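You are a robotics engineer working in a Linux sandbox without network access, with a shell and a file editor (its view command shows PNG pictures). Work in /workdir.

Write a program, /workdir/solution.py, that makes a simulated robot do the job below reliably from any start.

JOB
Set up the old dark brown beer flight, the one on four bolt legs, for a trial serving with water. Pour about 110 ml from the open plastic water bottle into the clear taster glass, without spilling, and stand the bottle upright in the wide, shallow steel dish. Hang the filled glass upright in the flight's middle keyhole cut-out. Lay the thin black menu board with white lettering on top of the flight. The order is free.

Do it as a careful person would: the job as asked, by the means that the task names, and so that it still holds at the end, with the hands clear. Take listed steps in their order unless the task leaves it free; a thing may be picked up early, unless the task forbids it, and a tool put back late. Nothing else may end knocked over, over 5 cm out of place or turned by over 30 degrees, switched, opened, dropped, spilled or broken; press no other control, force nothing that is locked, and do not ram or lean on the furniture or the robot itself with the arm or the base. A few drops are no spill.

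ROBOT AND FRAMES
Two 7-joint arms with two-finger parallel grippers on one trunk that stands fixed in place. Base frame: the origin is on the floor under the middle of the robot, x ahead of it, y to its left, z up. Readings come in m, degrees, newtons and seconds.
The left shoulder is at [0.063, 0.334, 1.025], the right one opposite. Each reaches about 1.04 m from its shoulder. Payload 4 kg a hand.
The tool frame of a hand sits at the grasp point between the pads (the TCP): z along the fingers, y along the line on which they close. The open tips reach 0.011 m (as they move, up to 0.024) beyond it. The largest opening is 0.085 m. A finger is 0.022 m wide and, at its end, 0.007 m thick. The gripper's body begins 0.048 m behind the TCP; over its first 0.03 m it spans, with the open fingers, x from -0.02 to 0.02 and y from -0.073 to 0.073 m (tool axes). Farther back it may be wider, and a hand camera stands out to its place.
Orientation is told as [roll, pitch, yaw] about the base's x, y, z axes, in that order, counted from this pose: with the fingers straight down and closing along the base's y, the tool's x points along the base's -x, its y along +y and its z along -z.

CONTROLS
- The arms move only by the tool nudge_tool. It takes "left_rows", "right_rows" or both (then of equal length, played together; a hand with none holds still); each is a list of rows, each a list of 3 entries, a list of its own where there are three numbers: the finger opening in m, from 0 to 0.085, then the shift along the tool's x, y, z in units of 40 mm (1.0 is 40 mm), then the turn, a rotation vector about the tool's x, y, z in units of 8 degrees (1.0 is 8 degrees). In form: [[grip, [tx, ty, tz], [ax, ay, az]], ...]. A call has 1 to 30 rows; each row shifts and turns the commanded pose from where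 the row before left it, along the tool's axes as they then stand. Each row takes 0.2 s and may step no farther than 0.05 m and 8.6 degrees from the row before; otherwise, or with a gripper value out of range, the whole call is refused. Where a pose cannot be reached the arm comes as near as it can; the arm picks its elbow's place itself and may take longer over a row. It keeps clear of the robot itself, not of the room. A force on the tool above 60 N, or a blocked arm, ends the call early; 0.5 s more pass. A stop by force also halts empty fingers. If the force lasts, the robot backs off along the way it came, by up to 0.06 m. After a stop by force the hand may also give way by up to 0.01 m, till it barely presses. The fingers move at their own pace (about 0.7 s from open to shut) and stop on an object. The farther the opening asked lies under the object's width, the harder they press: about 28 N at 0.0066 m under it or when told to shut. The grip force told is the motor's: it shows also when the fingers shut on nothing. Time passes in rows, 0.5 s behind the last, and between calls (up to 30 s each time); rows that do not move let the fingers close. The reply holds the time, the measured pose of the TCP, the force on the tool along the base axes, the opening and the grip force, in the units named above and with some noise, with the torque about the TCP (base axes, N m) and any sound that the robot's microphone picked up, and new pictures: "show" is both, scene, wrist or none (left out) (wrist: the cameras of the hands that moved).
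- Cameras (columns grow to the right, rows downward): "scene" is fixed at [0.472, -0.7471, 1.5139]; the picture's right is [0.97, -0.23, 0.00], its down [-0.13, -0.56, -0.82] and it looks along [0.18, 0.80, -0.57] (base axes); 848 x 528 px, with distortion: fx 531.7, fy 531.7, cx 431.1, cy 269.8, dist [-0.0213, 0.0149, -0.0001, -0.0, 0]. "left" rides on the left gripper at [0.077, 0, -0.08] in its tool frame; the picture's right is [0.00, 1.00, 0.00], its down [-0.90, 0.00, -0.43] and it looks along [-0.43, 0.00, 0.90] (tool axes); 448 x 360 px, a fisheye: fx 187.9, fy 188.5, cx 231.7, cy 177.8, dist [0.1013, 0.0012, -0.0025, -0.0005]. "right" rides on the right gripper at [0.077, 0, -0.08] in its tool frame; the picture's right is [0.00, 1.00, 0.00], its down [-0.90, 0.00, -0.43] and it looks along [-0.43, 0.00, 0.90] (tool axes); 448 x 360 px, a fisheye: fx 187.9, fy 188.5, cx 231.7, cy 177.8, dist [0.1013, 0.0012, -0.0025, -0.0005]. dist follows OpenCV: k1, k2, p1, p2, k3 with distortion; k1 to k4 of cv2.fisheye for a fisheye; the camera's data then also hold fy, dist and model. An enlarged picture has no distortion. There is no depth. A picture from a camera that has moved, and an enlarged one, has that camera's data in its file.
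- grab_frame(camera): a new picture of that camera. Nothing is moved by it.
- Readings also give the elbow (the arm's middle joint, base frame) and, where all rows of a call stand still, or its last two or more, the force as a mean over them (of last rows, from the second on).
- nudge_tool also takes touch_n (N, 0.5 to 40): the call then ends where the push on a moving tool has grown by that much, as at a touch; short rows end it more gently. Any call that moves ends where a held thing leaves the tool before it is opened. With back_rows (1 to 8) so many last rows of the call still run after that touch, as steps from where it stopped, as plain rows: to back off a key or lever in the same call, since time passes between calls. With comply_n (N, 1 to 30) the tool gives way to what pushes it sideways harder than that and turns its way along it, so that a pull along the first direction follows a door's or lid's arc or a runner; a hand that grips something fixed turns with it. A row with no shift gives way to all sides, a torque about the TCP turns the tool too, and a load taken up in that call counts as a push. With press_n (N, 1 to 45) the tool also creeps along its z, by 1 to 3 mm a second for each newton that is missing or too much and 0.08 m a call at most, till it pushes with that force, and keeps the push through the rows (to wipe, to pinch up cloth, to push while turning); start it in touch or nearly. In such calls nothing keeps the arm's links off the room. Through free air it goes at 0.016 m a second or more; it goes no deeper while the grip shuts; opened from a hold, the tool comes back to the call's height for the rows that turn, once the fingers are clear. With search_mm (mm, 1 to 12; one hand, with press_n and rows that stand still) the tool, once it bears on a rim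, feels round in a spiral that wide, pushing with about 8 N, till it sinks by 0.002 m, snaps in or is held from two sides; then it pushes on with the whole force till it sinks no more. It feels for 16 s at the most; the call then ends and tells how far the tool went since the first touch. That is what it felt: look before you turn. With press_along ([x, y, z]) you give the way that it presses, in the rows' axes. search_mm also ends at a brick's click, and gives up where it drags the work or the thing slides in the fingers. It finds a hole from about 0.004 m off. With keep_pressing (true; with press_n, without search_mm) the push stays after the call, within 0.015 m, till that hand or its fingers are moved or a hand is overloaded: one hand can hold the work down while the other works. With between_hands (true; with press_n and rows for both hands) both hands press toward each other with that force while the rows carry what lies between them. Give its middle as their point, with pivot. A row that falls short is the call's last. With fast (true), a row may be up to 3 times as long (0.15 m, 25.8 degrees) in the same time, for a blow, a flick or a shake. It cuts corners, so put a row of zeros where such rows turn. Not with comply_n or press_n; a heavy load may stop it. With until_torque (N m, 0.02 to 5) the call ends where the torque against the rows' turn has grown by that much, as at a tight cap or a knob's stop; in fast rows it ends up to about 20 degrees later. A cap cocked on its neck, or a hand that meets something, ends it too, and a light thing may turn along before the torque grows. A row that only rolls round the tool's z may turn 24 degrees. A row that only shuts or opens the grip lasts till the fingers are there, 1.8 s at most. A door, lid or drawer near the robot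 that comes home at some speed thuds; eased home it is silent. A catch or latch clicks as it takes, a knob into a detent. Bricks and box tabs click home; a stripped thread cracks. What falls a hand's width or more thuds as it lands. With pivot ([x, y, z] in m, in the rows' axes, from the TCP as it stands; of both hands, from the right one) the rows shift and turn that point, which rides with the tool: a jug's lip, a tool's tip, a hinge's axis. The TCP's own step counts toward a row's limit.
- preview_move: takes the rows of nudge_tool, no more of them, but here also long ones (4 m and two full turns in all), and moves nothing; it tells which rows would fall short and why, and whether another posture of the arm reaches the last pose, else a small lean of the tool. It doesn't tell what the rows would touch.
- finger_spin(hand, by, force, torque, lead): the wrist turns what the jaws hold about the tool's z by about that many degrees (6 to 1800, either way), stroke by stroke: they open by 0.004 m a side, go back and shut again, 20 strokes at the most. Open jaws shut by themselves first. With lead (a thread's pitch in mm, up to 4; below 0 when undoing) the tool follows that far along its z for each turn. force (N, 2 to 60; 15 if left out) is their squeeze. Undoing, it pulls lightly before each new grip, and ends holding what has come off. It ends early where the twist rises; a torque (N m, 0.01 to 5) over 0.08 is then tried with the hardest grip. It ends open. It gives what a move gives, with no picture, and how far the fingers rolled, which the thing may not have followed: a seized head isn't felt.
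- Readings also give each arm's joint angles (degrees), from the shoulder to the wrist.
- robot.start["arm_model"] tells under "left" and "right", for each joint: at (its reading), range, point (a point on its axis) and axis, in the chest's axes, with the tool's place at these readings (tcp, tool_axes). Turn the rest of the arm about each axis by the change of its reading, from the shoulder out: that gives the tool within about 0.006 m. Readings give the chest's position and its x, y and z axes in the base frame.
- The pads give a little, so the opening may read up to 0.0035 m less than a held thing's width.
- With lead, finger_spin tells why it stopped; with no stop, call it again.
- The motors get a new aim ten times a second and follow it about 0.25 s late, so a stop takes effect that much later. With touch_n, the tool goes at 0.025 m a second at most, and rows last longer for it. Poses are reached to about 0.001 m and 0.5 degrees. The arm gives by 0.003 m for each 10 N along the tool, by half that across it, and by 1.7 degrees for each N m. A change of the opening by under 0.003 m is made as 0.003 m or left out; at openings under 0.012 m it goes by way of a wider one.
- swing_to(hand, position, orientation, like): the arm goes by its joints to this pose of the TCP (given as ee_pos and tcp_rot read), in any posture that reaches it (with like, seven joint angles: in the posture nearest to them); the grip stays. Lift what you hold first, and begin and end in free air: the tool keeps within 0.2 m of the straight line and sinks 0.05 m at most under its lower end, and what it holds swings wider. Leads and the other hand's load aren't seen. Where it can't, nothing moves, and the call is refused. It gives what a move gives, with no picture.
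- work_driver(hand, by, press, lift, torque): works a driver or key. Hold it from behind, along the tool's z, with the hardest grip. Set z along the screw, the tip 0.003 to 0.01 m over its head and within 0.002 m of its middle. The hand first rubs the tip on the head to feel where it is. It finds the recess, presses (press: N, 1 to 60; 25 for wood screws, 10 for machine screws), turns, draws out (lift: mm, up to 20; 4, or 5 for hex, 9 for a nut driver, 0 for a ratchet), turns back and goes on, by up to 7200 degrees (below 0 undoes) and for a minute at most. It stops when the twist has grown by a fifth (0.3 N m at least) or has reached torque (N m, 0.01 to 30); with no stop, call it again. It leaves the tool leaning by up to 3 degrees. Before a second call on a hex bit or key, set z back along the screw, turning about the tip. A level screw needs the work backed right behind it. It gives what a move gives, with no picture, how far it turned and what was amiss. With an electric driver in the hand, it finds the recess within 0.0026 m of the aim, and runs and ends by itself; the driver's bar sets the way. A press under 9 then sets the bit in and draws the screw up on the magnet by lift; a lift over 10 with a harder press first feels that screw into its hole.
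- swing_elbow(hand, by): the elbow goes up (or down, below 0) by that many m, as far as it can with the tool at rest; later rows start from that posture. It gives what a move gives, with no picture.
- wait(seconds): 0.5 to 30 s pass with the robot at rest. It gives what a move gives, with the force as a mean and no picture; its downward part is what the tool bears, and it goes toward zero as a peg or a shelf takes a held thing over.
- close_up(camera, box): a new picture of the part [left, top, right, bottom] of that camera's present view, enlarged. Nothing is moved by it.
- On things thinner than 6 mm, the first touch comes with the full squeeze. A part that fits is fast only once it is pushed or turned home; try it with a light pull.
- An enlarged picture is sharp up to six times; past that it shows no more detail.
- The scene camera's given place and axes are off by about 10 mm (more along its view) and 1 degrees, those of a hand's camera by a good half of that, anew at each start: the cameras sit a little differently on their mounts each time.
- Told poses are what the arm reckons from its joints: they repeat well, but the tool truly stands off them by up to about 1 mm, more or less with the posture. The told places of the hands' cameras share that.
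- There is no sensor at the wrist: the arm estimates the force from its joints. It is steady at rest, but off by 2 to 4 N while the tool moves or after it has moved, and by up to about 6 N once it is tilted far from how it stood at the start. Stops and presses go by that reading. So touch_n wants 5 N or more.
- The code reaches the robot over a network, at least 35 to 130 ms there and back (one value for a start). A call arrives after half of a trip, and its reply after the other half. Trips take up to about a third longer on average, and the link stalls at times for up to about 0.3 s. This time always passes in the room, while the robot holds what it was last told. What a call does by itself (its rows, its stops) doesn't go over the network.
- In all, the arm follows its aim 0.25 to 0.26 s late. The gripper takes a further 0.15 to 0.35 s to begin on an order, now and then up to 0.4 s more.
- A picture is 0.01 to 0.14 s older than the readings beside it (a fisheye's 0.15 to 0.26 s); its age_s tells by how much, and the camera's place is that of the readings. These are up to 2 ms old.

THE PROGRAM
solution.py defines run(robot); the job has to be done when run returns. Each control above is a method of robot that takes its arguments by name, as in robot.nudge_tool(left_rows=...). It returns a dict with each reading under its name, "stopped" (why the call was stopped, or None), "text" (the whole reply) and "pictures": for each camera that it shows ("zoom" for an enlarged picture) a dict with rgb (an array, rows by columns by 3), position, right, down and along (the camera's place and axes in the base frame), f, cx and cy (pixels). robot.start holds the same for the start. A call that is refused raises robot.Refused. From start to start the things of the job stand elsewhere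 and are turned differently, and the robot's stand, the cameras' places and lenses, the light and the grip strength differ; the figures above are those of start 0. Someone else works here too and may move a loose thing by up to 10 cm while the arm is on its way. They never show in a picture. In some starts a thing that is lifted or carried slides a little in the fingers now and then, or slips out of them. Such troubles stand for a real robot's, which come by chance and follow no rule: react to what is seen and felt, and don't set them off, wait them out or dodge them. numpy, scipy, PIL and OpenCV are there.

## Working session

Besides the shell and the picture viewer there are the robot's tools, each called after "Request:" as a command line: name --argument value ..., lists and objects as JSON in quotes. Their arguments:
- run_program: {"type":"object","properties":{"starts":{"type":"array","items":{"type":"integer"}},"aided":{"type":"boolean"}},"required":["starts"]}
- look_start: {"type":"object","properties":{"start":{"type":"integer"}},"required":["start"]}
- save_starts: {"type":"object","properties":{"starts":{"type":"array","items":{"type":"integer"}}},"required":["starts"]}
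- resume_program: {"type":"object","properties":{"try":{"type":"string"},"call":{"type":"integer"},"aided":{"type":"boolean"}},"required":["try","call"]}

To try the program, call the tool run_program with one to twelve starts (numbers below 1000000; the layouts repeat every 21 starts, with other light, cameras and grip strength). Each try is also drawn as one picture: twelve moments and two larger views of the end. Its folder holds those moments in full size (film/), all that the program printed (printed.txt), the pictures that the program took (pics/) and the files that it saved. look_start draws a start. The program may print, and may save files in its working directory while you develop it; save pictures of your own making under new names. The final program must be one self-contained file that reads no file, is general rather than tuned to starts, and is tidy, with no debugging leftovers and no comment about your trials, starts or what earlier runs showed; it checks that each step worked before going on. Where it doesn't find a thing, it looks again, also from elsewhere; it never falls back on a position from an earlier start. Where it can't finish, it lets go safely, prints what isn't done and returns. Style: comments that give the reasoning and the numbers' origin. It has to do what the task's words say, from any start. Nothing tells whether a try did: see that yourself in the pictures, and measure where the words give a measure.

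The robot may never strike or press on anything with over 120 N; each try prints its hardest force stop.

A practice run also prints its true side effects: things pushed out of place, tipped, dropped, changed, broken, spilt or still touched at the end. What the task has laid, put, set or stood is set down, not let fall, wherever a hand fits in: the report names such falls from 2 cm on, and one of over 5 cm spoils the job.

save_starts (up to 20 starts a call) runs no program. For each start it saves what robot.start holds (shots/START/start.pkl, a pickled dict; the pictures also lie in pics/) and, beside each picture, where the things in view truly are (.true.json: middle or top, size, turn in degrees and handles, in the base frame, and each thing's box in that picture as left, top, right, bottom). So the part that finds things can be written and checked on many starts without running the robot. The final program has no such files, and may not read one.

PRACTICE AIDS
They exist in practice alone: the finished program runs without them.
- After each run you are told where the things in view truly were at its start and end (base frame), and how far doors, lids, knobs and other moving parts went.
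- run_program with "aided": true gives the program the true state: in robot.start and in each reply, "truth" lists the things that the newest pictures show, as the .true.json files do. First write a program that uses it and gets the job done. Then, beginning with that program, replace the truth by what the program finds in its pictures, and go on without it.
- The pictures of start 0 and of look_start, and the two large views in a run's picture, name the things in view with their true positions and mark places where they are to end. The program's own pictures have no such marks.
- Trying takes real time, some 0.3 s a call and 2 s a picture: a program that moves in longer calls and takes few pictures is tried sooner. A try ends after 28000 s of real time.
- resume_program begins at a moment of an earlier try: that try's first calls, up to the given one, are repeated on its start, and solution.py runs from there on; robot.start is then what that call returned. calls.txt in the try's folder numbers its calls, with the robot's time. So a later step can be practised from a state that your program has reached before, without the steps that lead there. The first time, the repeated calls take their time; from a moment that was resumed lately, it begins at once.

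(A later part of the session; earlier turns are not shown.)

```bash
cd /workdir; grep HOOK runs/040_start15/log.txt | head -60; ls; ls dev src; wc -l src/*; cat dev/res.py
```

```text
c9 262.4 HOOK spot 0.000 pitch 80 N 10 want -0.015 got [-0.0005 -0.0003  0.    ] end [0.5032 0.2834 0.8595] force [2.9, -0.8, 8.0]
c17 275.1 HOOK spot -0.015 pitch 80 N 10 want -0.015 got [-0.0008  0.0002  0.    ] end [0.5016 0.2826 0.8591] force [1.7, -0.5, 9.8]
c25 288.1 HOOK spot 0.000 pitch 60 N 10 want 0.012 got [ 0.0006 -0.0004  0.    ] end [0.5231 0.2826 0.8601] force [-5.0, 0.1, 9.9]
c33 301.6 HOOK spot 0.000 pitch 80 N 20 want -0.015 got [-0.0004  0.0004  0.    ] end [0.5064 0.2822 0.8595] force [4.3, -0.9, 19.5]
c41 317.1 HOOK spot 0.000 pitch 45 N 10 want -0.015 got [-0.001 -0.001  0.   ] end [0.5005 0.2839 0.861 ] force [-1.9, 1.1, 7.4]
c49 329.8 HOOK spot 0.000 pitch 60 N 10 want -0.015 got [-0.0011  0.      0.    ] end [0.4979 0.2815 0.8602] force [1.5, -1.1, 8.4]
c57 341.7 HOOK spot 0.015 pitch 60 N 10 want 0.015 got [0. 0. 0.] end [0.5177 0.2819 0.8635] force [-1.0, -0.3, 1.6]
dev
mont.py
pics
runs
shots
show_truth.py
solution.py
src
start0
dev:
__pycache__
b1.py
b2.py
b3.py
build.py
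c1.py
c2.py
c3.py
c4.py
c5.py
c6.py
c7.py
c8.py
cal0.py
cand_v4.py
ds.py
e1.py
e2.py
e3.py
e70.py
e71.py
e72.py
e73.py
e74.py
e75.py
e76.py
e80.py
e81.py
e82.py
e83.py
e84.py
e9.py
ed.py
fallback_v1.py
fallback_v2.py
fallback_v4.py
g1.py
g2.py
g3.py
g4.py
g5.py
h1.py
h2.py
hooks.py
inh.py
kin.py
l1.py
l2.py
l3.py
l4.py
l5.py
l6.py
l7.py
l8.py
lb.sh
lg.sh
lib0.py
m.py
main.py
ov.py
plan_test.py
res.py
src_v2
src_v3
src_v4
stub.sh
t1.py
t10.py
t11.py
t12.py
t13.py
t14.py
t15.py
t16.py
t17.py
t18.py
t19.py
t2.py
t20.py
t21.py
t22.py
t23.py
t24.py
t25.py
t3.py
t4.py
t5.py
t6.py
t7.py
t8.py
t9.py
wrap.py

src:
head.txt
p0_note.py
p1_geometry.py
p2_vision.py
p3_motion.py
p4_job.py
   12 src/head.txt
    4 src/p0_note.py
   99 src/p1_geometry.py
  438 src/p2_vision.py
  320 src/p3_motion.py
  830 src/p4_job.py
 1703 total
# development only: builds a Job from the moment of an earlier logged try
import pickle,numpy as np,main,wrap
from main import *
def run(robot,folder,n,hook):
    start=pickle.load(open(folder+'/start.pkl','rb')); now=robot.start
    class R:
        Refused=robot.Refused
        def __getattr__(s,k): return getattr(robot,k)
    r=R(); r.start=start
    def h(job):
        d=pickle.load(open(folder+'/n%03d.pkl'%n,'rb')); job.readings.update(now)
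        f=pickle.load(open(folder+'/n001.pkl','rb')); job.mounts[0]=f['views'][0]['mount']; job.mounts[1]=f['views'][1]['mount']
        job.left.call('wait',seconds=.5)
        for a in(job.left,job.right): a.aim=a.pose; a.opening=a.width
        job.bench=d['bench']
        for th in THINGS: job.record(th,d['at'][th.name])
        job.at[BOARD]=d['pose']; job.dropped.add(BOARD)
        hook(job)
    wrap.run(r,h)
def trials(job):
    job.offcut=[block(frame((.562,.284,job.bench+OFFCUT)),(0.02,0.1),-OFFCUT,0)]
    arm=job.left
    for sx,pitch,N,dx in[(0,80,10,-.015),(-.015,80,10,-.015),(0,60,10,.012),(0,80,20,-.015),(0,45,10,-.015),(0,60,10,-.015),(.015,60,10,.015)]:
        b=job.at[BOARD]; touch=frame((sx,0,.002))@aimed((0,0,0),0,pitch)@frame((0.009,0,-fingertip(.06)))
        if b[0,0]<0: b=job.at[BOARD]=b@turn(Z,180)
        job.approach(arm,BOARD,touch[None],np.zeros(1),(.06,),.06,raised(b,.01)) if (sx,pitch,N)==(0,80,10) and False else None
        arm.opening=.06; arm.go(raised(b@touch,.08)); arm.go(b@touch,pace=(.015,4))
        arm.follow(blend(arm.aim,frame(dx*X)@b@touch,np.r_[np.zeros(6),np.linspace(0,1,12)]),press_n=N,press_along=(-arm.aim[2,:3]).tolist())
        z=place(arm.pose@inverse(touch)); f=job.readings['left_contact_force']; arm.call('grab_frame',camera='left')
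        arm.set_opening(.074); arm.follow(backed(arm.aim,[.01,.02,.03,.04,.06])); arm.aim=arm.pose
        p,s=job.best_fit(BOARD,[arm.look(arm.box_around(BOARD,b,.03))],.03); job.at[BOARD]=p
        main.note('HOOK spot %.3f pitch %d N %d want %.3f got %s end %s force %s'%(sx,pitch,N,dx,(place(p)-place(b)).round(4),z.round(4),f))
```

```bash
cd /workdir; cat src/p4_job.py
```

```text
# --------------------------------------------------------------------------
# The water in the glass
# --------------------------------------------------------------------------

class Gauge:
    """Reads the water's height on the glass's inner wall.

    Brightness misleads, as the water bends the plank's edges into level lines. But the
    surface is more teal than the water under it and the empty glass above it.
    """

    HEIGHTS = np.arange(0.008, 0.1, 0.0004)

    def __init__(self, pose, view):
        self.pose, self.match = pose, match(GLASS, pose[None], [view])[0]
        around = np.r_[-70:71:2, 110:251:2]  # from the camera's side: the near wall, then the far one
        radius = np.interp(self.HEIGHTS, *np.transpose(GLASS.bore))
        facing = azimuth_of(place(view.pose) - place(pose))
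        self.wall = place(pose) + circle(radius[:, None], self.HEIGHTS[:, None], facing + around)
        self.inward = np.sign(np.cos(np.radians(around)))  # the surface shows above its near edge, under its far one
        self.before = self.steps(view)

    def steps(self, view):
        """On the unrolled wall: how much more teal it gets toward where the surface would be."""
        teal = view.sample(view.log, view.project(self.wall)) @ [-1, 0.5, 0.5]
        return gaussian_filter(teal, (3, 0), order=(1, 0)) * self.inward

    @staticmethod
    def volume(height):
        """Millilitres in the bore, a cut-off cone, up to a height."""
        floor, a = GLASS.bore[0]
        b = np.interp(height, *np.transpose(GLASS.bore))
        return 1e6 * np.pi / 3 * max(height - floor, 0) * (a * a + a * b + b * b)

    def read(self, view):
        """Millilitres, or None if no waterline shows."""
        if match(GLASS, self.pose[None], [view])[0] < 0.5 * self.match:
            raise Trouble("the glass has moved")
        steps = self.steps(view)
        line = np.maximum(np.minimum(steps, steps - self.before), 0).mean(1)  # steps that are there, and new
        note('gauge %.1f peak %.1f match %.2f' % (self.volume(self.HEIGHTS[line.argmax()]), (line.max() - np.median(line)) * 1e4, match(GLASS, self.pose[None], [view])[0] / self.match), thing=GLASS, pose=None, views=[view])
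        # Grain and drops give up to 0.0006, a waterline 0.0015 or more.
        return self.volume(self.HEIGHTS[line.argmax()]) if line.max() - np.median(line) > 0.0009 else None


# --------------------------------------------------------------------------
# The job
# --------------------------------------------------------------------------

PORTION = 110      # ml
HOVER = 0.31       # m over the bench: a swing may sink 0.05, and the bottle stands 0.213 tall
BENCH_FRONT = 0.4  # m: the bench begins at or before this x
OFFCUT = 0.02      # m: the height of the wood that the menu board lies on
DISH_FLOOR = 0.015
MOVED = 0.13       # m: someone may move a thing by 0.1
WORKPLACE = (0.32, -0.48), (0.97, 0.42)  # the corners of the bench's part that the hands can reach
MAST = block(frame(-0.05 * X), (0, 0), 0, 2, 0.06)  # it stands on the trunk, between the shoulders
SEAT = frame((FLIGHT.keyhole_x, 0, 0.049))  # the glass in the flight's frame, its taper bearing in the keyhole
THINGS = FLIGHT, DISH, BOTTLE, BOARD, GLASS  # in the order of finding: the glass is the faintest
# How a dropped thing may also come to rest: the glass on its side; the board with an edge or an end
# up on its offcut, or with an end up on the glass or the flight.
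FALLEN = {GLASS: [TOPPLED_GLASS.rest],
          BOARD: [raised(turn(axis, sign * lean), height) for sign in (1, -1)
                  for axis, lean, height in ((Y, 24, 0.01), (X, 9, 0.015), (X, 28, 0.058))]}
LET_GO = {GLASS: OPEN, BOTTLE: OPEN, BOARD: 0.062}  # the opening that frees each thing
PINCH_OPENING = 0.074  # 12 mm beside each of the board's long edges
LEAST_MATCH = {GLASS: 0.4, BOTTLE: 0.4, DISH: 0.5, BOARD: 0.8, FLIGHT: 0.35}

# The left hand's poses for the first look (position, azimuth, pitch); the right one's are mirrored.
SURVEY = [((0.45, 0.22, 1.22), 20, 72), ((0.65, 0.13, 1.2), -10, 70),
          ((0.53, 0.14, 1.2), -50, 48), ((0.47, 0.14, 1.19), -5, 48)]
PARKED = (0.42, 0.34, 1.22), 0, 65

# The furniture around the flight, in its frame: (x from, to), (y from, to), (foot, top).
FURNITURE = [((-0.135, 0.22), (0.275, 0.42), (0.25, 0.36)),   # work light
             ((-0.09, 0.09), (-0.67, -0.335), (0, 0.125)),    # oak flight
             ((0.155, 0.45), (-0.3, 0.23), (0, 0.17)),        # toolbox
             ((0.065, 0.1), (-0.33, 0.25), (0, 0.04)),        # rail
             ((0.2, 0.5), (0.3, 0.4), (0, 0.8))]              # side panel

# The bottle's tilt, its lip's height over the glass's rim, and how far the lip stays short of the
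# glass's middle. The hand turns on the spot beside the glass, and the lip comes down as fast as the
# bottle's foot swings clear of the plank. The last 8 mm are for the stream, which curves forward.
POUR_PATH = np.array([(0, 0.21, 0.116), (20, 0.19, 0.079), (45, 0.145, 0.04), (60, 0.095, 0.022),
                      (70, 0.057, 0.008), (77, 0.035, 0.008), (83, 0.025, 0.008), (95, 0.025, 0.008)])
READY = 70  # by the bottle's shape, water up to its shoulder starts to run at 73 degrees


class Job:
    def __init__(self, robot):
        self.readings = dict(robot.start)
        self.mounts = np.zeros((2, 6))
        self.left = Arm(robot, "left", self.readings, self.mounts[0])
        self.right = Arm(robot, "right", self.readings, self.mounts[1])
        self.bench = None
        self.at = {}          # where each thing was last seen at rest
        self.lost = set()     # things that have to be searched for
        self.dropped = set()  # things that have slipped out of a hand
        self.furniture, self.offcut = [], []
        self.offcut_shifts = 0
        self.water = 0.0
        self.retries = 0      # of the present step

    def other(self, arm):
        return self.right if arm is self.left else self.left

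    def choose(self, cost, what):
        """The number of the cheapest candidate. Retries shuffle the near ties, so as to try other ways."""
        note('%s: %d of %d, cost %.1f' % (what, np.isfinite(cost).sum(), len(cost), cost.min()))
        if not np.isfinite(cost.min()):
            raise Blocked(f"there is no clear way to {what}")
        return int((cost + self.retries * np.random.default_rng(self.retries).random(len(cost))).argmin())

    def thing_blocks(self, without=()):
        blocks = []
        for thing, pose in self.at.items():
            if thing in without or thing in (self.left.thing, self.right.thing):
                continue
            if thing is BOTTLE:  # its body, and its neck
                blocks += [block(pose, (0, 0), 0, 0.16, 0.032), block(pose, (0, 0), 0, thing.height, 0.023)]
            elif is_toppled(pose):
                blocks.append(block(frame(middle_of(thing, pose)), (0, 0), -0.03, 0.04, 0.06))
            elif isinstance(thing, Round):
                blocks.append(block(pose, (0, 0), 0, thing.height, thing.half[0]))
            else:
                blocks.append(block(pose, thing.half, 0, thing.height))
        return blocks

    def room(self, without=()):
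        """All that stands in the room."""
        bench = block(frame(self.bench * Z), (0.4, 1), -0.5, 0, middle=(0.7, 0))
        offcut = [] if BOARD in without and self.is_on_offcut(self.at[BOARD]) else self.offcut
        return np.array([bench, MAST] + self.furniture + offcut + self.thing_blocks(without))

    def blocks(self, arm, without=()):
        """All that the arm has to keep clear of."""
        return np.r_[self.room(without), self.other(arm).blocks()]

    def hovering(self, arm, tools, inward=0):
        """Poses over these, high enough to swing; drawn toward the shoulder, they stay in reach."""
        tools = frame(circle(-inward, 0, azimuth_of(place(tools) - arm.points[0]))) @ tools
        return raised(tools, np.maximum(self.bench + HOVER - place(tools)[..., 2], 0))

    # ---- finding things

    def levels(self, thing):
        """The heights at which a thing's foot can rest."""
        higher = {BOARD: (OFFCUT, FLIGHT.height), BOTTLE: (DISH_FLOOR,), GLASS: (place(SEAT)[2],)}
        return self.bench + np.array([0, *higher.get(thing, ())])

    def is_over(self, pose, support, spot, reach):
        return support in self.at and np.linalg.norm((place(pose) - place(self.at[support] @ spot))[:2]) < reach

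    def is_on_offcut(self, board):
        return abs(place(board)[2] - self.bench - OFFCUT) < 0.005 and lean_of(board) < 5

    def plausible(self, thing, pose):
        """The bottle stands higher only in the dish, and the glass only in its keyhole."""
        higher = place(pose)[2] > self.bench + 0.008 and not is_toppled(pose)
        if thing is BOTTLE:
            return higher == self.is_over(pose, DISH, frame(), DISH.half[0])
        if thing is GLASS and higher:
            return self.is_over(pose, FLIGHT, SEAT, 0.015)
        if thing is GLASS:  # keyholes, the bottle and the dish are round too, but it cannot stand inside them
            core = carried(pose[None], np.array([[0, 0, 0.03, 0.01]]))
            return clearance(core, self.room(without=(GLASS, BOARD))).min() > 0
        return True

    def best_fit(self, thing, views, reach=None):
        """The thing's likeliest pose and its score: anywhere, or within reach of its last place."""
        by_colour = thing in (BOTTLE, BOARD, FLIGHT)
        if thing is FLIGHT and reach:
            # Its colour tells it from the oak flight, but from the side a sheen hides that. And as
            # its keyholes repeat, the places one keyhole to the left and right always have to compete.
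            by_colour, reach = False, MOVED
        area = WORKPLACE if reach is None else middle_of(thing, self.at[thing])[:2] + [[-reach], [reach]]
        # It takes views from several sides to tell a thing's height and lean.
        rests = [self.at[thing]] if len(views) == 1 else list(frame(np.outer(self.levels(thing), Z)))
        fallen = len(views) > 1 and thing in self.dropped
        if fallen:
            rests += [raised(rest, self.bench) for rest in FALLEN.get(thing, ())]
        found = [(frame((*np.mean(area, 0), self.bench)), 0)]
        for rest in rests:
            shape = TOPPLED_GLASS if thing is GLASS and is_toppled(rest) else thing
            fits = search(shape, views, *area, rest, lambda pose: self.plausible(thing, pose), by_colour)
            found += fits
            if fallen and thing is BOARD and fits:  # it may lean any way, but more freedom also fits chance better
                pose, score = refine(BOARD, best_of(fits)[0], views, range(6), steps=(0.008, 0.004, 0.002, 0.001))
                found += [(pose, score / 1.12)] if lean_of(pose) > 3 else []
        pose, score = best_of(found)
        note('detect %s at %.3f: %.2f / %.2f' % (thing.name, place(pose)[2], score, max([0] + [s for p, s in found if gap(p, pose)[0] > 0.006])), thing=thing, pose=pose, views=views)
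        return pose, score

    def record(self, thing, pose):
        """Notes a sure sighting."""
        self.at[thing] = pose
        self.lost.discard(thing)
        if thing is BOARD and not self.offcut and self.is_on_offcut(pose):
            self.offcut = [block(pose, (0.02, 0.1), -OFFCUT, 0)]
        if thing is FLIGHT and not self.furniture:
            self.furniture = [block(pose, (np.ptp(x) / 2, np.ptp(y) / 2), *z, middle=(np.mean(x), np.mean(y)))
                              for x, y, z in FURNITURE]

    def survey(self):
        """Both hands look over the bench from above everything on it; on a retry from farther back."""
        arms = self.left, self.right
        for arm in arms:
            arm.set_opening(OPEN)
        views, tools = [arm.look((100, 80, 364, 300)) for arm in arms], [arm.pose for arm in arms]
        for number, ((x, y, z), azimuth, pitch) in enumerate(SURVEY):
            for arm in arms:
                goal = aimed((x - 0.015 * (self.retries % 5), arm.sign * y, z), arm.sign * azimuth, pitch)
                if number == 0:  # elbow up and camera ahead, which leaves the wrist room to roll
                    arm.swing(goal, (10, 0, 0, 80, 10, 85, -45))
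                else:
                    arm.go(goal)
            views += [arm.look((100, 20, 364, 240)) for arm in arms]
        self.bench = calibrate(views, tools, self.mounts)
        note('bench %.4f' % self.bench, mounts=self.mounts)
        self.lost = set(THINGS)
        for thing in THINGS:
            self.at[thing], score = self.best_fit(thing, views)
            if score > LEAST_MATCH[thing]:
                self.record(thing, self.at[thing])

    def lookouts(self, thing):
        """Tool poses high over the bench from which the camera has the thing in view, and their costs."""
        middle = place(self.at[thing])[:2]
        azimuth, pitch, back = combinations(range(-120, 121, 20), (30, 45, 60), (0.1, 0.18, 0.26))
        tools = aimed(np.r_[middle, self.bench + HOVER] - circle(back, 0, azimuth), azimuth, pitch)
        sight = apply(inverse(tools @ self.left.camera), np.array([[*middle, self.bench + thing.height]]))[:, 0]
        # The fingers fill the picture's lower part, so the thing is best 10 degrees above its middle.
        above = np.degrees(np.arctan2(-sight[:, 1], sight[:, 2]))
        return tools, ((above - 10) / 12) ** 2 + 3 * back

    def sight_lines(self, tools, thing, points):
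        """Thin spheres from each tool's camera to the thing's points: eight before each, three from it on."""
        eyes = place(tools @ self.left.camera)[:, None, None]
        lines = eyes + np.linspace(0.2, 1.2, 11)[:, None] * (apply(self.at[thing], points)[:, None] - eyes)
        return np.concatenate([lines, np.full(lines.shape[:3] + (1,), 0.008)], 3)

    def find(self, thing):
        """Looks for a lost thing around its last place, with a free hand.

        In one view chance edges can pass for a clear thing, so it takes three from different sides.
        """
        arm = self.left if self.left.thing is None else self.right
        self.park(self.other(arm))
        self.withdraw(arm)
        tools, cost = self.lookouts(thing)
        blocks = self.blocks(arm)
        lines = self.sight_lines(tools, thing, circle(0.07, thing.height / 2, np.arange(0, 360, 45)))
        cost += 6 * (clearance(lines[:, :, :8], self.blocks(arm, without=(thing,))).min(2) < 0).mean(1)
        near, wide = [], []
        for _ in range(5):
            joints, swing = arm.rate_swing(tools, blocks)
            best = self.choose(cost + swing, f"look for the {thing.name}")
            arm.swing(tools[best], joints[best])
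            near.append(arm.look(arm.box_around(thing, self.at[thing], MOVED)))
            wide.append(arm.look())
            cost += 6 * (gap(tools @ arm.camera, tools[best] @ arm.camera)[0] < 0.17)
            if len(near) >= 3:
                pose, score = self.best_fit(thing, near, MOVED)
< truncated lines 266-554 >
...llow(blend(arm.aim, goal @ touch, shares), press_n=10, press_along=(-arm.aim[2, :3]).tolist())
        note('slid: %s at %s force %s' % (stopped, place(arm.pose @ inverse(touch)).round(4), self.readings['left_contact_force']))
        arm.set_opening(PINCH_OPENING)
        arm.follow(backed(arm.aim, [0.01, 0.02, 0.03, 0.04]))
        arm.aim = arm.pose  # the push has moved the commanded pose, which shows again in free air
        self.lost.add(BOARD)

    def free_board(self):
        """Works a fallen board toward where it can be pinched."""
        board = self.at[BOARD]
        if abs(board[2, 0]) > 0.25 and self.offcut and self.offcut_shifts < 2:
            # It leans on the offcut's edge, and fingertips would just run down that slope. So the
            # offcut is drawn 12 mm from under it, twice at most, which leaves it well in its place.
            top = frame((*place(board)[:2], self.bench + OFFCUT)) @ turn(Z, azimuth_of(board[:3, 1]) - 90)
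            uphill = np.sign(board[2, 0]) * top[:3, 0]
            spots = frame(np.outer((0.04, 0.05), uphill)) @ top
            note('slide offcut')
            self.drag(inverse(board) @ spots, frame(0.012 * uphill) @ board)
            self.offcut[0][:2] += 0.012 * uphill[:2]
            self.offcut_shifts += 1
        else:
            goal = self.free_place(board)
            note('slide from %s lean %.0f to %s az %.0f' % (place(board).round(3), lean_of(board), place(goal).round(3), azimuth_of(goal[:3, 0])))
            self.drag(frame(combinations((0, -0.015, 0.015), (0, -0.05, 0.05), (BOARD.height,)).T), goal)
            self.at[BOARD] = goal

    def lay_board(self):
        """Pinches the board by its long edges and lays it on the strip behind the keyholes."""
        arm, width = self.left, 2 * BOARD.half[0]
        if arm.thing is None:
            if self.board_is_laid():
                return
            try:
                self.take(arm, BOARD, *self.pinches(self.at[BOARD]), stops=(0.12, 0.05), opening=PINCH_OPENING)
            except Blocked:
                if BOARD in self.dropped and not self.is_on_offcut(self.at[BOARD]):
                    self.free_board()
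                raise
        # To reach far, the hand has to tip forward. Then the near finger comes down on the
        # flight first, and the board settles from there: by 0.02 m at 30 degrees.
        half_turn, tip = combinations((0, 180), range(0, 33, 4))
        spots = frame(0.034 * X) @ turn(Y, -tip) @ turn(Z, half_turn)
        fingers = carried(spots @ arm.grip, hand_spheres(width))
        lowest = np.minimum((fingers[..., 2] - fingers[..., 3]).min(1), apply(spots, BOARD.rim[:, 0])[..., 2].min(1))
        spots = raised(spots, FLIGHT.height + 0.001 - lowest)
        self.put(arm, FLIGHT, spots, tip / 3, over=0.025, sink=0, leave=0.04)
        if not self.board_is_laid():
            raise Trouble("the menu board does not lie where it should")

    # ---- the bottle

    def take_bottle(self):
        # The pads lie just under the shoulder, high enough to pass over the flights beside it.
        azimuth, pitch, height = combinations(range(-45, 91, 7), (20, 30), (0.105, 0.122))
        grips = frame(axes=self.at[BOTTLE][:3, :3].T) @ aimed(np.outer(height, Z), azimuth, pitch)
        cost = (pitch - 20) / 5 + (height - 0.105) * 40 + (azimuth / 60) ** 2
        self.take(self.right, BOTTLE, grips, cost, stops=(0.16, 0.1, 0.06), opening=OPEN)

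    def pouring(self, tilt, heading, hand):
        """The tool's pose with the bottle tilted toward a heading; hand is the fingers' azimuth from it."""
        grip = self.right.grip
        height, short = (np.interp(tilt, POUR_PATH[:, 0], column) for column in POUR_PATH.T[1:])
        lip = frame((-short, 0, GLASS.height + height))
        bottle = lip @ turn(Y, tilt) @ frame((-0.011, 0, -BOTTLE.height))
        spin = turn(Z, hand - azimuth_of(np.cross(Z, grip[:3, 1])))
        return frame(place(self.at[GLASS])) @ turn(Z, heading) @ bottle @ spin @ grip

    def pour(self):
        """The right hand pours into the hanging glass, and the left one watches the level."""
        arm, watcher = self.right, self.left
        self.hang_glass()  # nothing to do, unless a look has shown it elsewhere
        if self.water > PORTION - 8:
            return
        if arm.thing is not None and place(arm.grip)[2] > 0.138:  # it has slid till the pads are on its shoulder
            self.put_aside(arm)
        if arm.thing is None:
            self.take_bottle()
        # The bottle tips mostly by a roll of the wrist, so the pads bear its weight by their shape.
        heading, hand = combinations(range(-180, 180, 15), (-85, -70, -55, 55, 70, 85))
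        route = [self.pouring(tilt, heading, hand) for tilt in POUR_PATH[:, 0]]
        lifted = raised(arm.aim, place(route[0][0])[2] - place(arm.aim)[2])
        body, room = arm.body(), self.room()
        cost, tracks = arm.rate_route([(way, body, room) for way in [lifted] + route], 2.0 * (abs(hand) < 60))
        self.choose(cost, "pour")
        # From 0.2 m away and 30 degrees above, the whole waterline shows under the rim.
        azimuth, back, height = combinations(range(-40, 41, 10), (0.15, 0.19), (0.08, 0.1, 0.14))
        spots = self.at[FLIGHT] @ SEAT @ aimed(circle(-back, height, azimuth), azimuth, 20)
        spot_cost = 20 * (abs(height - 0.1) + back - 0.15) + (azimuth / 15) ** 2
        wall = circle(0.018, 0.075, np.arange(0, 360, 45))
        best = self.post_watcher(arm, cost, tracks, slice(-3, None), spots, spot_cost, GLASS, wall)
        way = heading[best], hand[best]
        note('pour heading %.0f hand %.0f' % way)
        arm.go(lifted, self.pouring(0, *way))
        try:
            for start, end in ((0, 45), (45, READY), (READY, READY)):
                self.check_grip(arm, watcher)
                glass = self.look_again(GLASS, watcher)
                self.tip(way, start, end)
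            self.dose(way, glass)
        finally:
            if arm.holding:
                self.tip(way, lean_of(arm.aim @ inverse(arm.grip)), 0)

    def tip(self, way, start, end):
        """Tilts the bottle along the pouring path, easing in and out at 3 degrees a row at most."""
        shares = np.linspace(0, 1, 2 + int(abs(end - start) / 2))[1:]
        self.right.go(self.pouring(start, *way))
        self.right.trace([self.pouring(tilt, *way) for tilt in start + (end - start) * shares ** 2 * (3 - 2 * shares)])

    def dose(self, way, glass):
        """Tilts on in small steps while the left hand's camera, which sees the glass at that pose, reads the level."""
        arm, watcher = self.right, self.left
        box = watcher.box_around(GLASS, glass, 0.004)
        gauge = Gauge(glass, watcher.look(box))
        tilt = READY

        def measure():
            volume = gauge.read(watcher.look(box))
            self.water = self.water if volume is None else volume
            note('t %.2f tilt %.2f real %.2f water %.1f' % (self.readings['t'], tilt, lean_of(arm.pose @ inverse(arm.grip)), self.water))
            return self.readings["t"], self.water

        for _ in range(4):  # the pour, and top-ups if it falls short
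            record = [measure()]
            try:
                while True:
                    record.append(measure())
                    # The water sloshes by about 3 ml, so a line is laid through the last readings.
                    times, volumes = np.transpose(record[-4:])
                    flow, water = np.polyfit(times - times[-1], volumes, 1) if len(times) > 2 else (0, volumes[-1])
                    # From a picture to the end of the stream 0.5 s pass, and the next picture is 0.8 s away.
                    # A level that seems to sink is misread: then it is measured at rest.
                    if water + (0.5 + 0.4) * flow > PORTION or volumes[-1] < volumes[-2] - 10:
                        break
                    # At 89 degrees the bottle holds about 150 ml; if none has come by then, more tilt won't do.
                    if tilt >= (89 if self.water < 2 else POUR_PATH[-1, 0]):
                        raise Trouble("no more water arrives in the glass")
                    # A degree lets out 22 ml, which takes some seconds. The stream is let thin out
                    # to 2 ml/s toward the end, where a late stop then adds little.
                    wanted = 2 + (PORTION - water) / 10
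                    tilt += np.clip((wanted - flow) / 12, 0, 1)
                    arm.trace([self.pouring(tilt, *way)])
                    self.check_grip(arm)
            finally:  # whatever ends the pour, the stream is cut at once
                arm.trace([self.pouring(tilt - back, *way) for back in (4, 7)])
            arm.call("wait", seconds=2)
            measure()
            if self.water > PORTION - 5:
                return
            tilt -= 1
            self.tip(way, tilt - 6, tilt)

    def bottle_is_in_dish(self):
        return self.is_over(self.at[BOTTLE], DISH, frame(), 0.035)

    def stand_bottle(self):
        arm = self.right
        if arm.thing is None:
            if self.bottle_is_in_dish():
                return
            self.take_bottle()
        azimuth = np.arange(-45, 136, 10)
        spots = frame(DISH_FLOOR * Z) @ turn(Z, azimuth - azimuth_of(arm.grip[:3, 2]))
        cost = abs(azimuth - azimuth_of(arm.aim[:3, 2])) / 90
        self.put(arm, DISH, spots, cost, over=0.065, sink=0.005, leave=0.08)
        if not self.bottle_is_in_dish():
            raise Trouble("the bottle does not stand in the dish")

    # ---- the glass

    def glass_is_hung(self):
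        return np.linalg.norm(place(self.at[GLASS]) - place(self.at[FLIGHT] @ SEAT)) < 0.012

    def stand_glass_up(self):
        """Takes the toppled glass wherever along it there is room, and stands it on the bench."""
        if self.left.thing is None:
            roll, pitch, height = combinations(range(-30, 31, 15), range(-37, 41, 8), (0.04, 0.06, 0.08))
            grips = aimed(np.outer(height, Z), roll, pitch)  # its own x points down, so these come from above
            wrist = height + 0.3 * np.sin(np.radians(pitch))  # its height over the bench once the glass stands
            cost = abs(roll) / 15 + 50 * abs(height - 0.07) + 12 * (wrist < 0.12)
            self.take(self.left, GLASS, grips, cost, stops=(0.12, 0.06), opening=OPEN)
        self.put_aside(self.left)
        if is_toppled(self.at[GLASS]):
            raise Trouble("the glass still lies on its side")

    def hang_glass(self):
        """Holds the glass just under its rim and lowers it into the keyhole from above."""
        arm, sunk = self.left, FLIGHT.height - place(SEAT)[2]
        if is_toppled(self.at[GLASS]):
            self.stand_glass_up()
        if arm.thing is None:
            if self.glass_is_hung():
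                return
            if self.board_covers_keyhole():
                raise Trouble("the menu board covers the keyhole")
            azimuth, pitch = combinations(range(-120, 76, 10), (25, 35, 45))
            # As low as it can be with the fingertips 7 mm over the plank when the glass hangs.
            below = 0.011 * np.cos(np.radians(pitch)) + fingertip(0.064) * np.sin(np.radians(pitch))
            grips = frame(axes=self.at[GLASS][:3, :3].T) @ aimed(np.outer(sunk + 0.007 + below, Z), azimuth, pitch)
            cost = abs(pitch - 30) / 10 + ((azimuth + 20) / 70) ** 2
            self.take(arm, GLASS, grips, cost, stops=(0.12, 0.06), opening=OPEN)
        azimuth = np.arange(-80, 41, 10)
        spots = SEAT @ turn(Z, azimuth - azimuth_of(arm.grip[:3, 2]))
        cost = abs(azimuth - azimuth_of(arm.aim[:3, 2])) / 90
        self.put(arm, FLIGHT, spots, cost, over=sunk + 0.03, sink=0.002, leave=0.08)
        if not self.glass_is_hung():
            raise Trouble("the glass does not hang in the middle keyhole")

    # ---- the whole

    def recover(self):
        """After a trouble: notices what has slipped out, and looks for what is lost."""
        for arm in (self.left, self.right):
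            if arm.thing is not None and not arm.holding:
                self.lost.add(arm.thing)
                self.dropped.add(arm.thing)
                self.release(arm)
        if self.retries in (4, 8) and self.bench is not None:  # start afresh, with a new look and a new grip
            self.free_hands()
            for arm in (self.left, self.right):
                self.park(arm)
            self.survey()
        for thing in THINGS:
            if thing in self.lost:
                self.find(thing)

    def attempt(self, what, *parts):
        """Each step begins from what is held and seen, so after a trouble it can simply be run again."""
        for self.retries in range(12):
            try:
                for part in parts:
                    part()
                return True
            except (Trouble, ValueError) as trouble:  # a ValueError is a fit that had nothing to work on
                print(f"Trouble while trying to {what}: {trouble}.")
        return False

    def free_hands(self):
        for arm in (self.left, self.right):
            if arm.holding:
                self.put_aside(arm)
            elif arm.thing is not None:
                self.release(arm)
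        if self.bench is not None:  # before that is known, the hands have not come down
            for arm in (self.left, self.right):
                self.withdraw(arm)

    def let_go(self):
        """The last resort where no clear place is found: straight down, till the thing rests on something."""
        for arm in (self.left, self.right):
            if arm.holding:
                arm.follow(raised(arm.aim, -np.arange(0, place(arm.aim)[2] - self.bench, 0.003)), touch_n=10)
                self.release(arm)

    def get_clear(self):
        return self.attempt("free the hands", self.free_hands) or self.attempt("let go", self.let_go, self.free_hands)

    def run(self):
        """The board goes first, as the hand that lays it passes over the keyholes."""
        look, hang, pour = "look over the bench", "hang the glass", "pour the water"
        steps = [(look, self.survey, None), ("lay the menu board on the flight", self.lay_board, look),
                 (hang, self.hang_glass, look), (pour, self.pour, hang),
                 ("stand the bottle in the dish", self.stand_bottle, pour)]
        undone = [what for what, _, _ in steps]
        for what, step, needed in 2 * steps:  # in a second round, what was in the way may have gone
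            if what in undone and needed not in undone:
                if self.attempt(what, self.recover, step):
                    undone.remove(what)
                elif not self.get_clear():
                    break
        if not self.get_clear():
            undone.append("free the hands")
        print("Not done: " + "; ".join(undone) + "." if undone else f"Done, with {self.water:.0f} ml in the glass.")


def run(robot):
    Job(robot).run()
```

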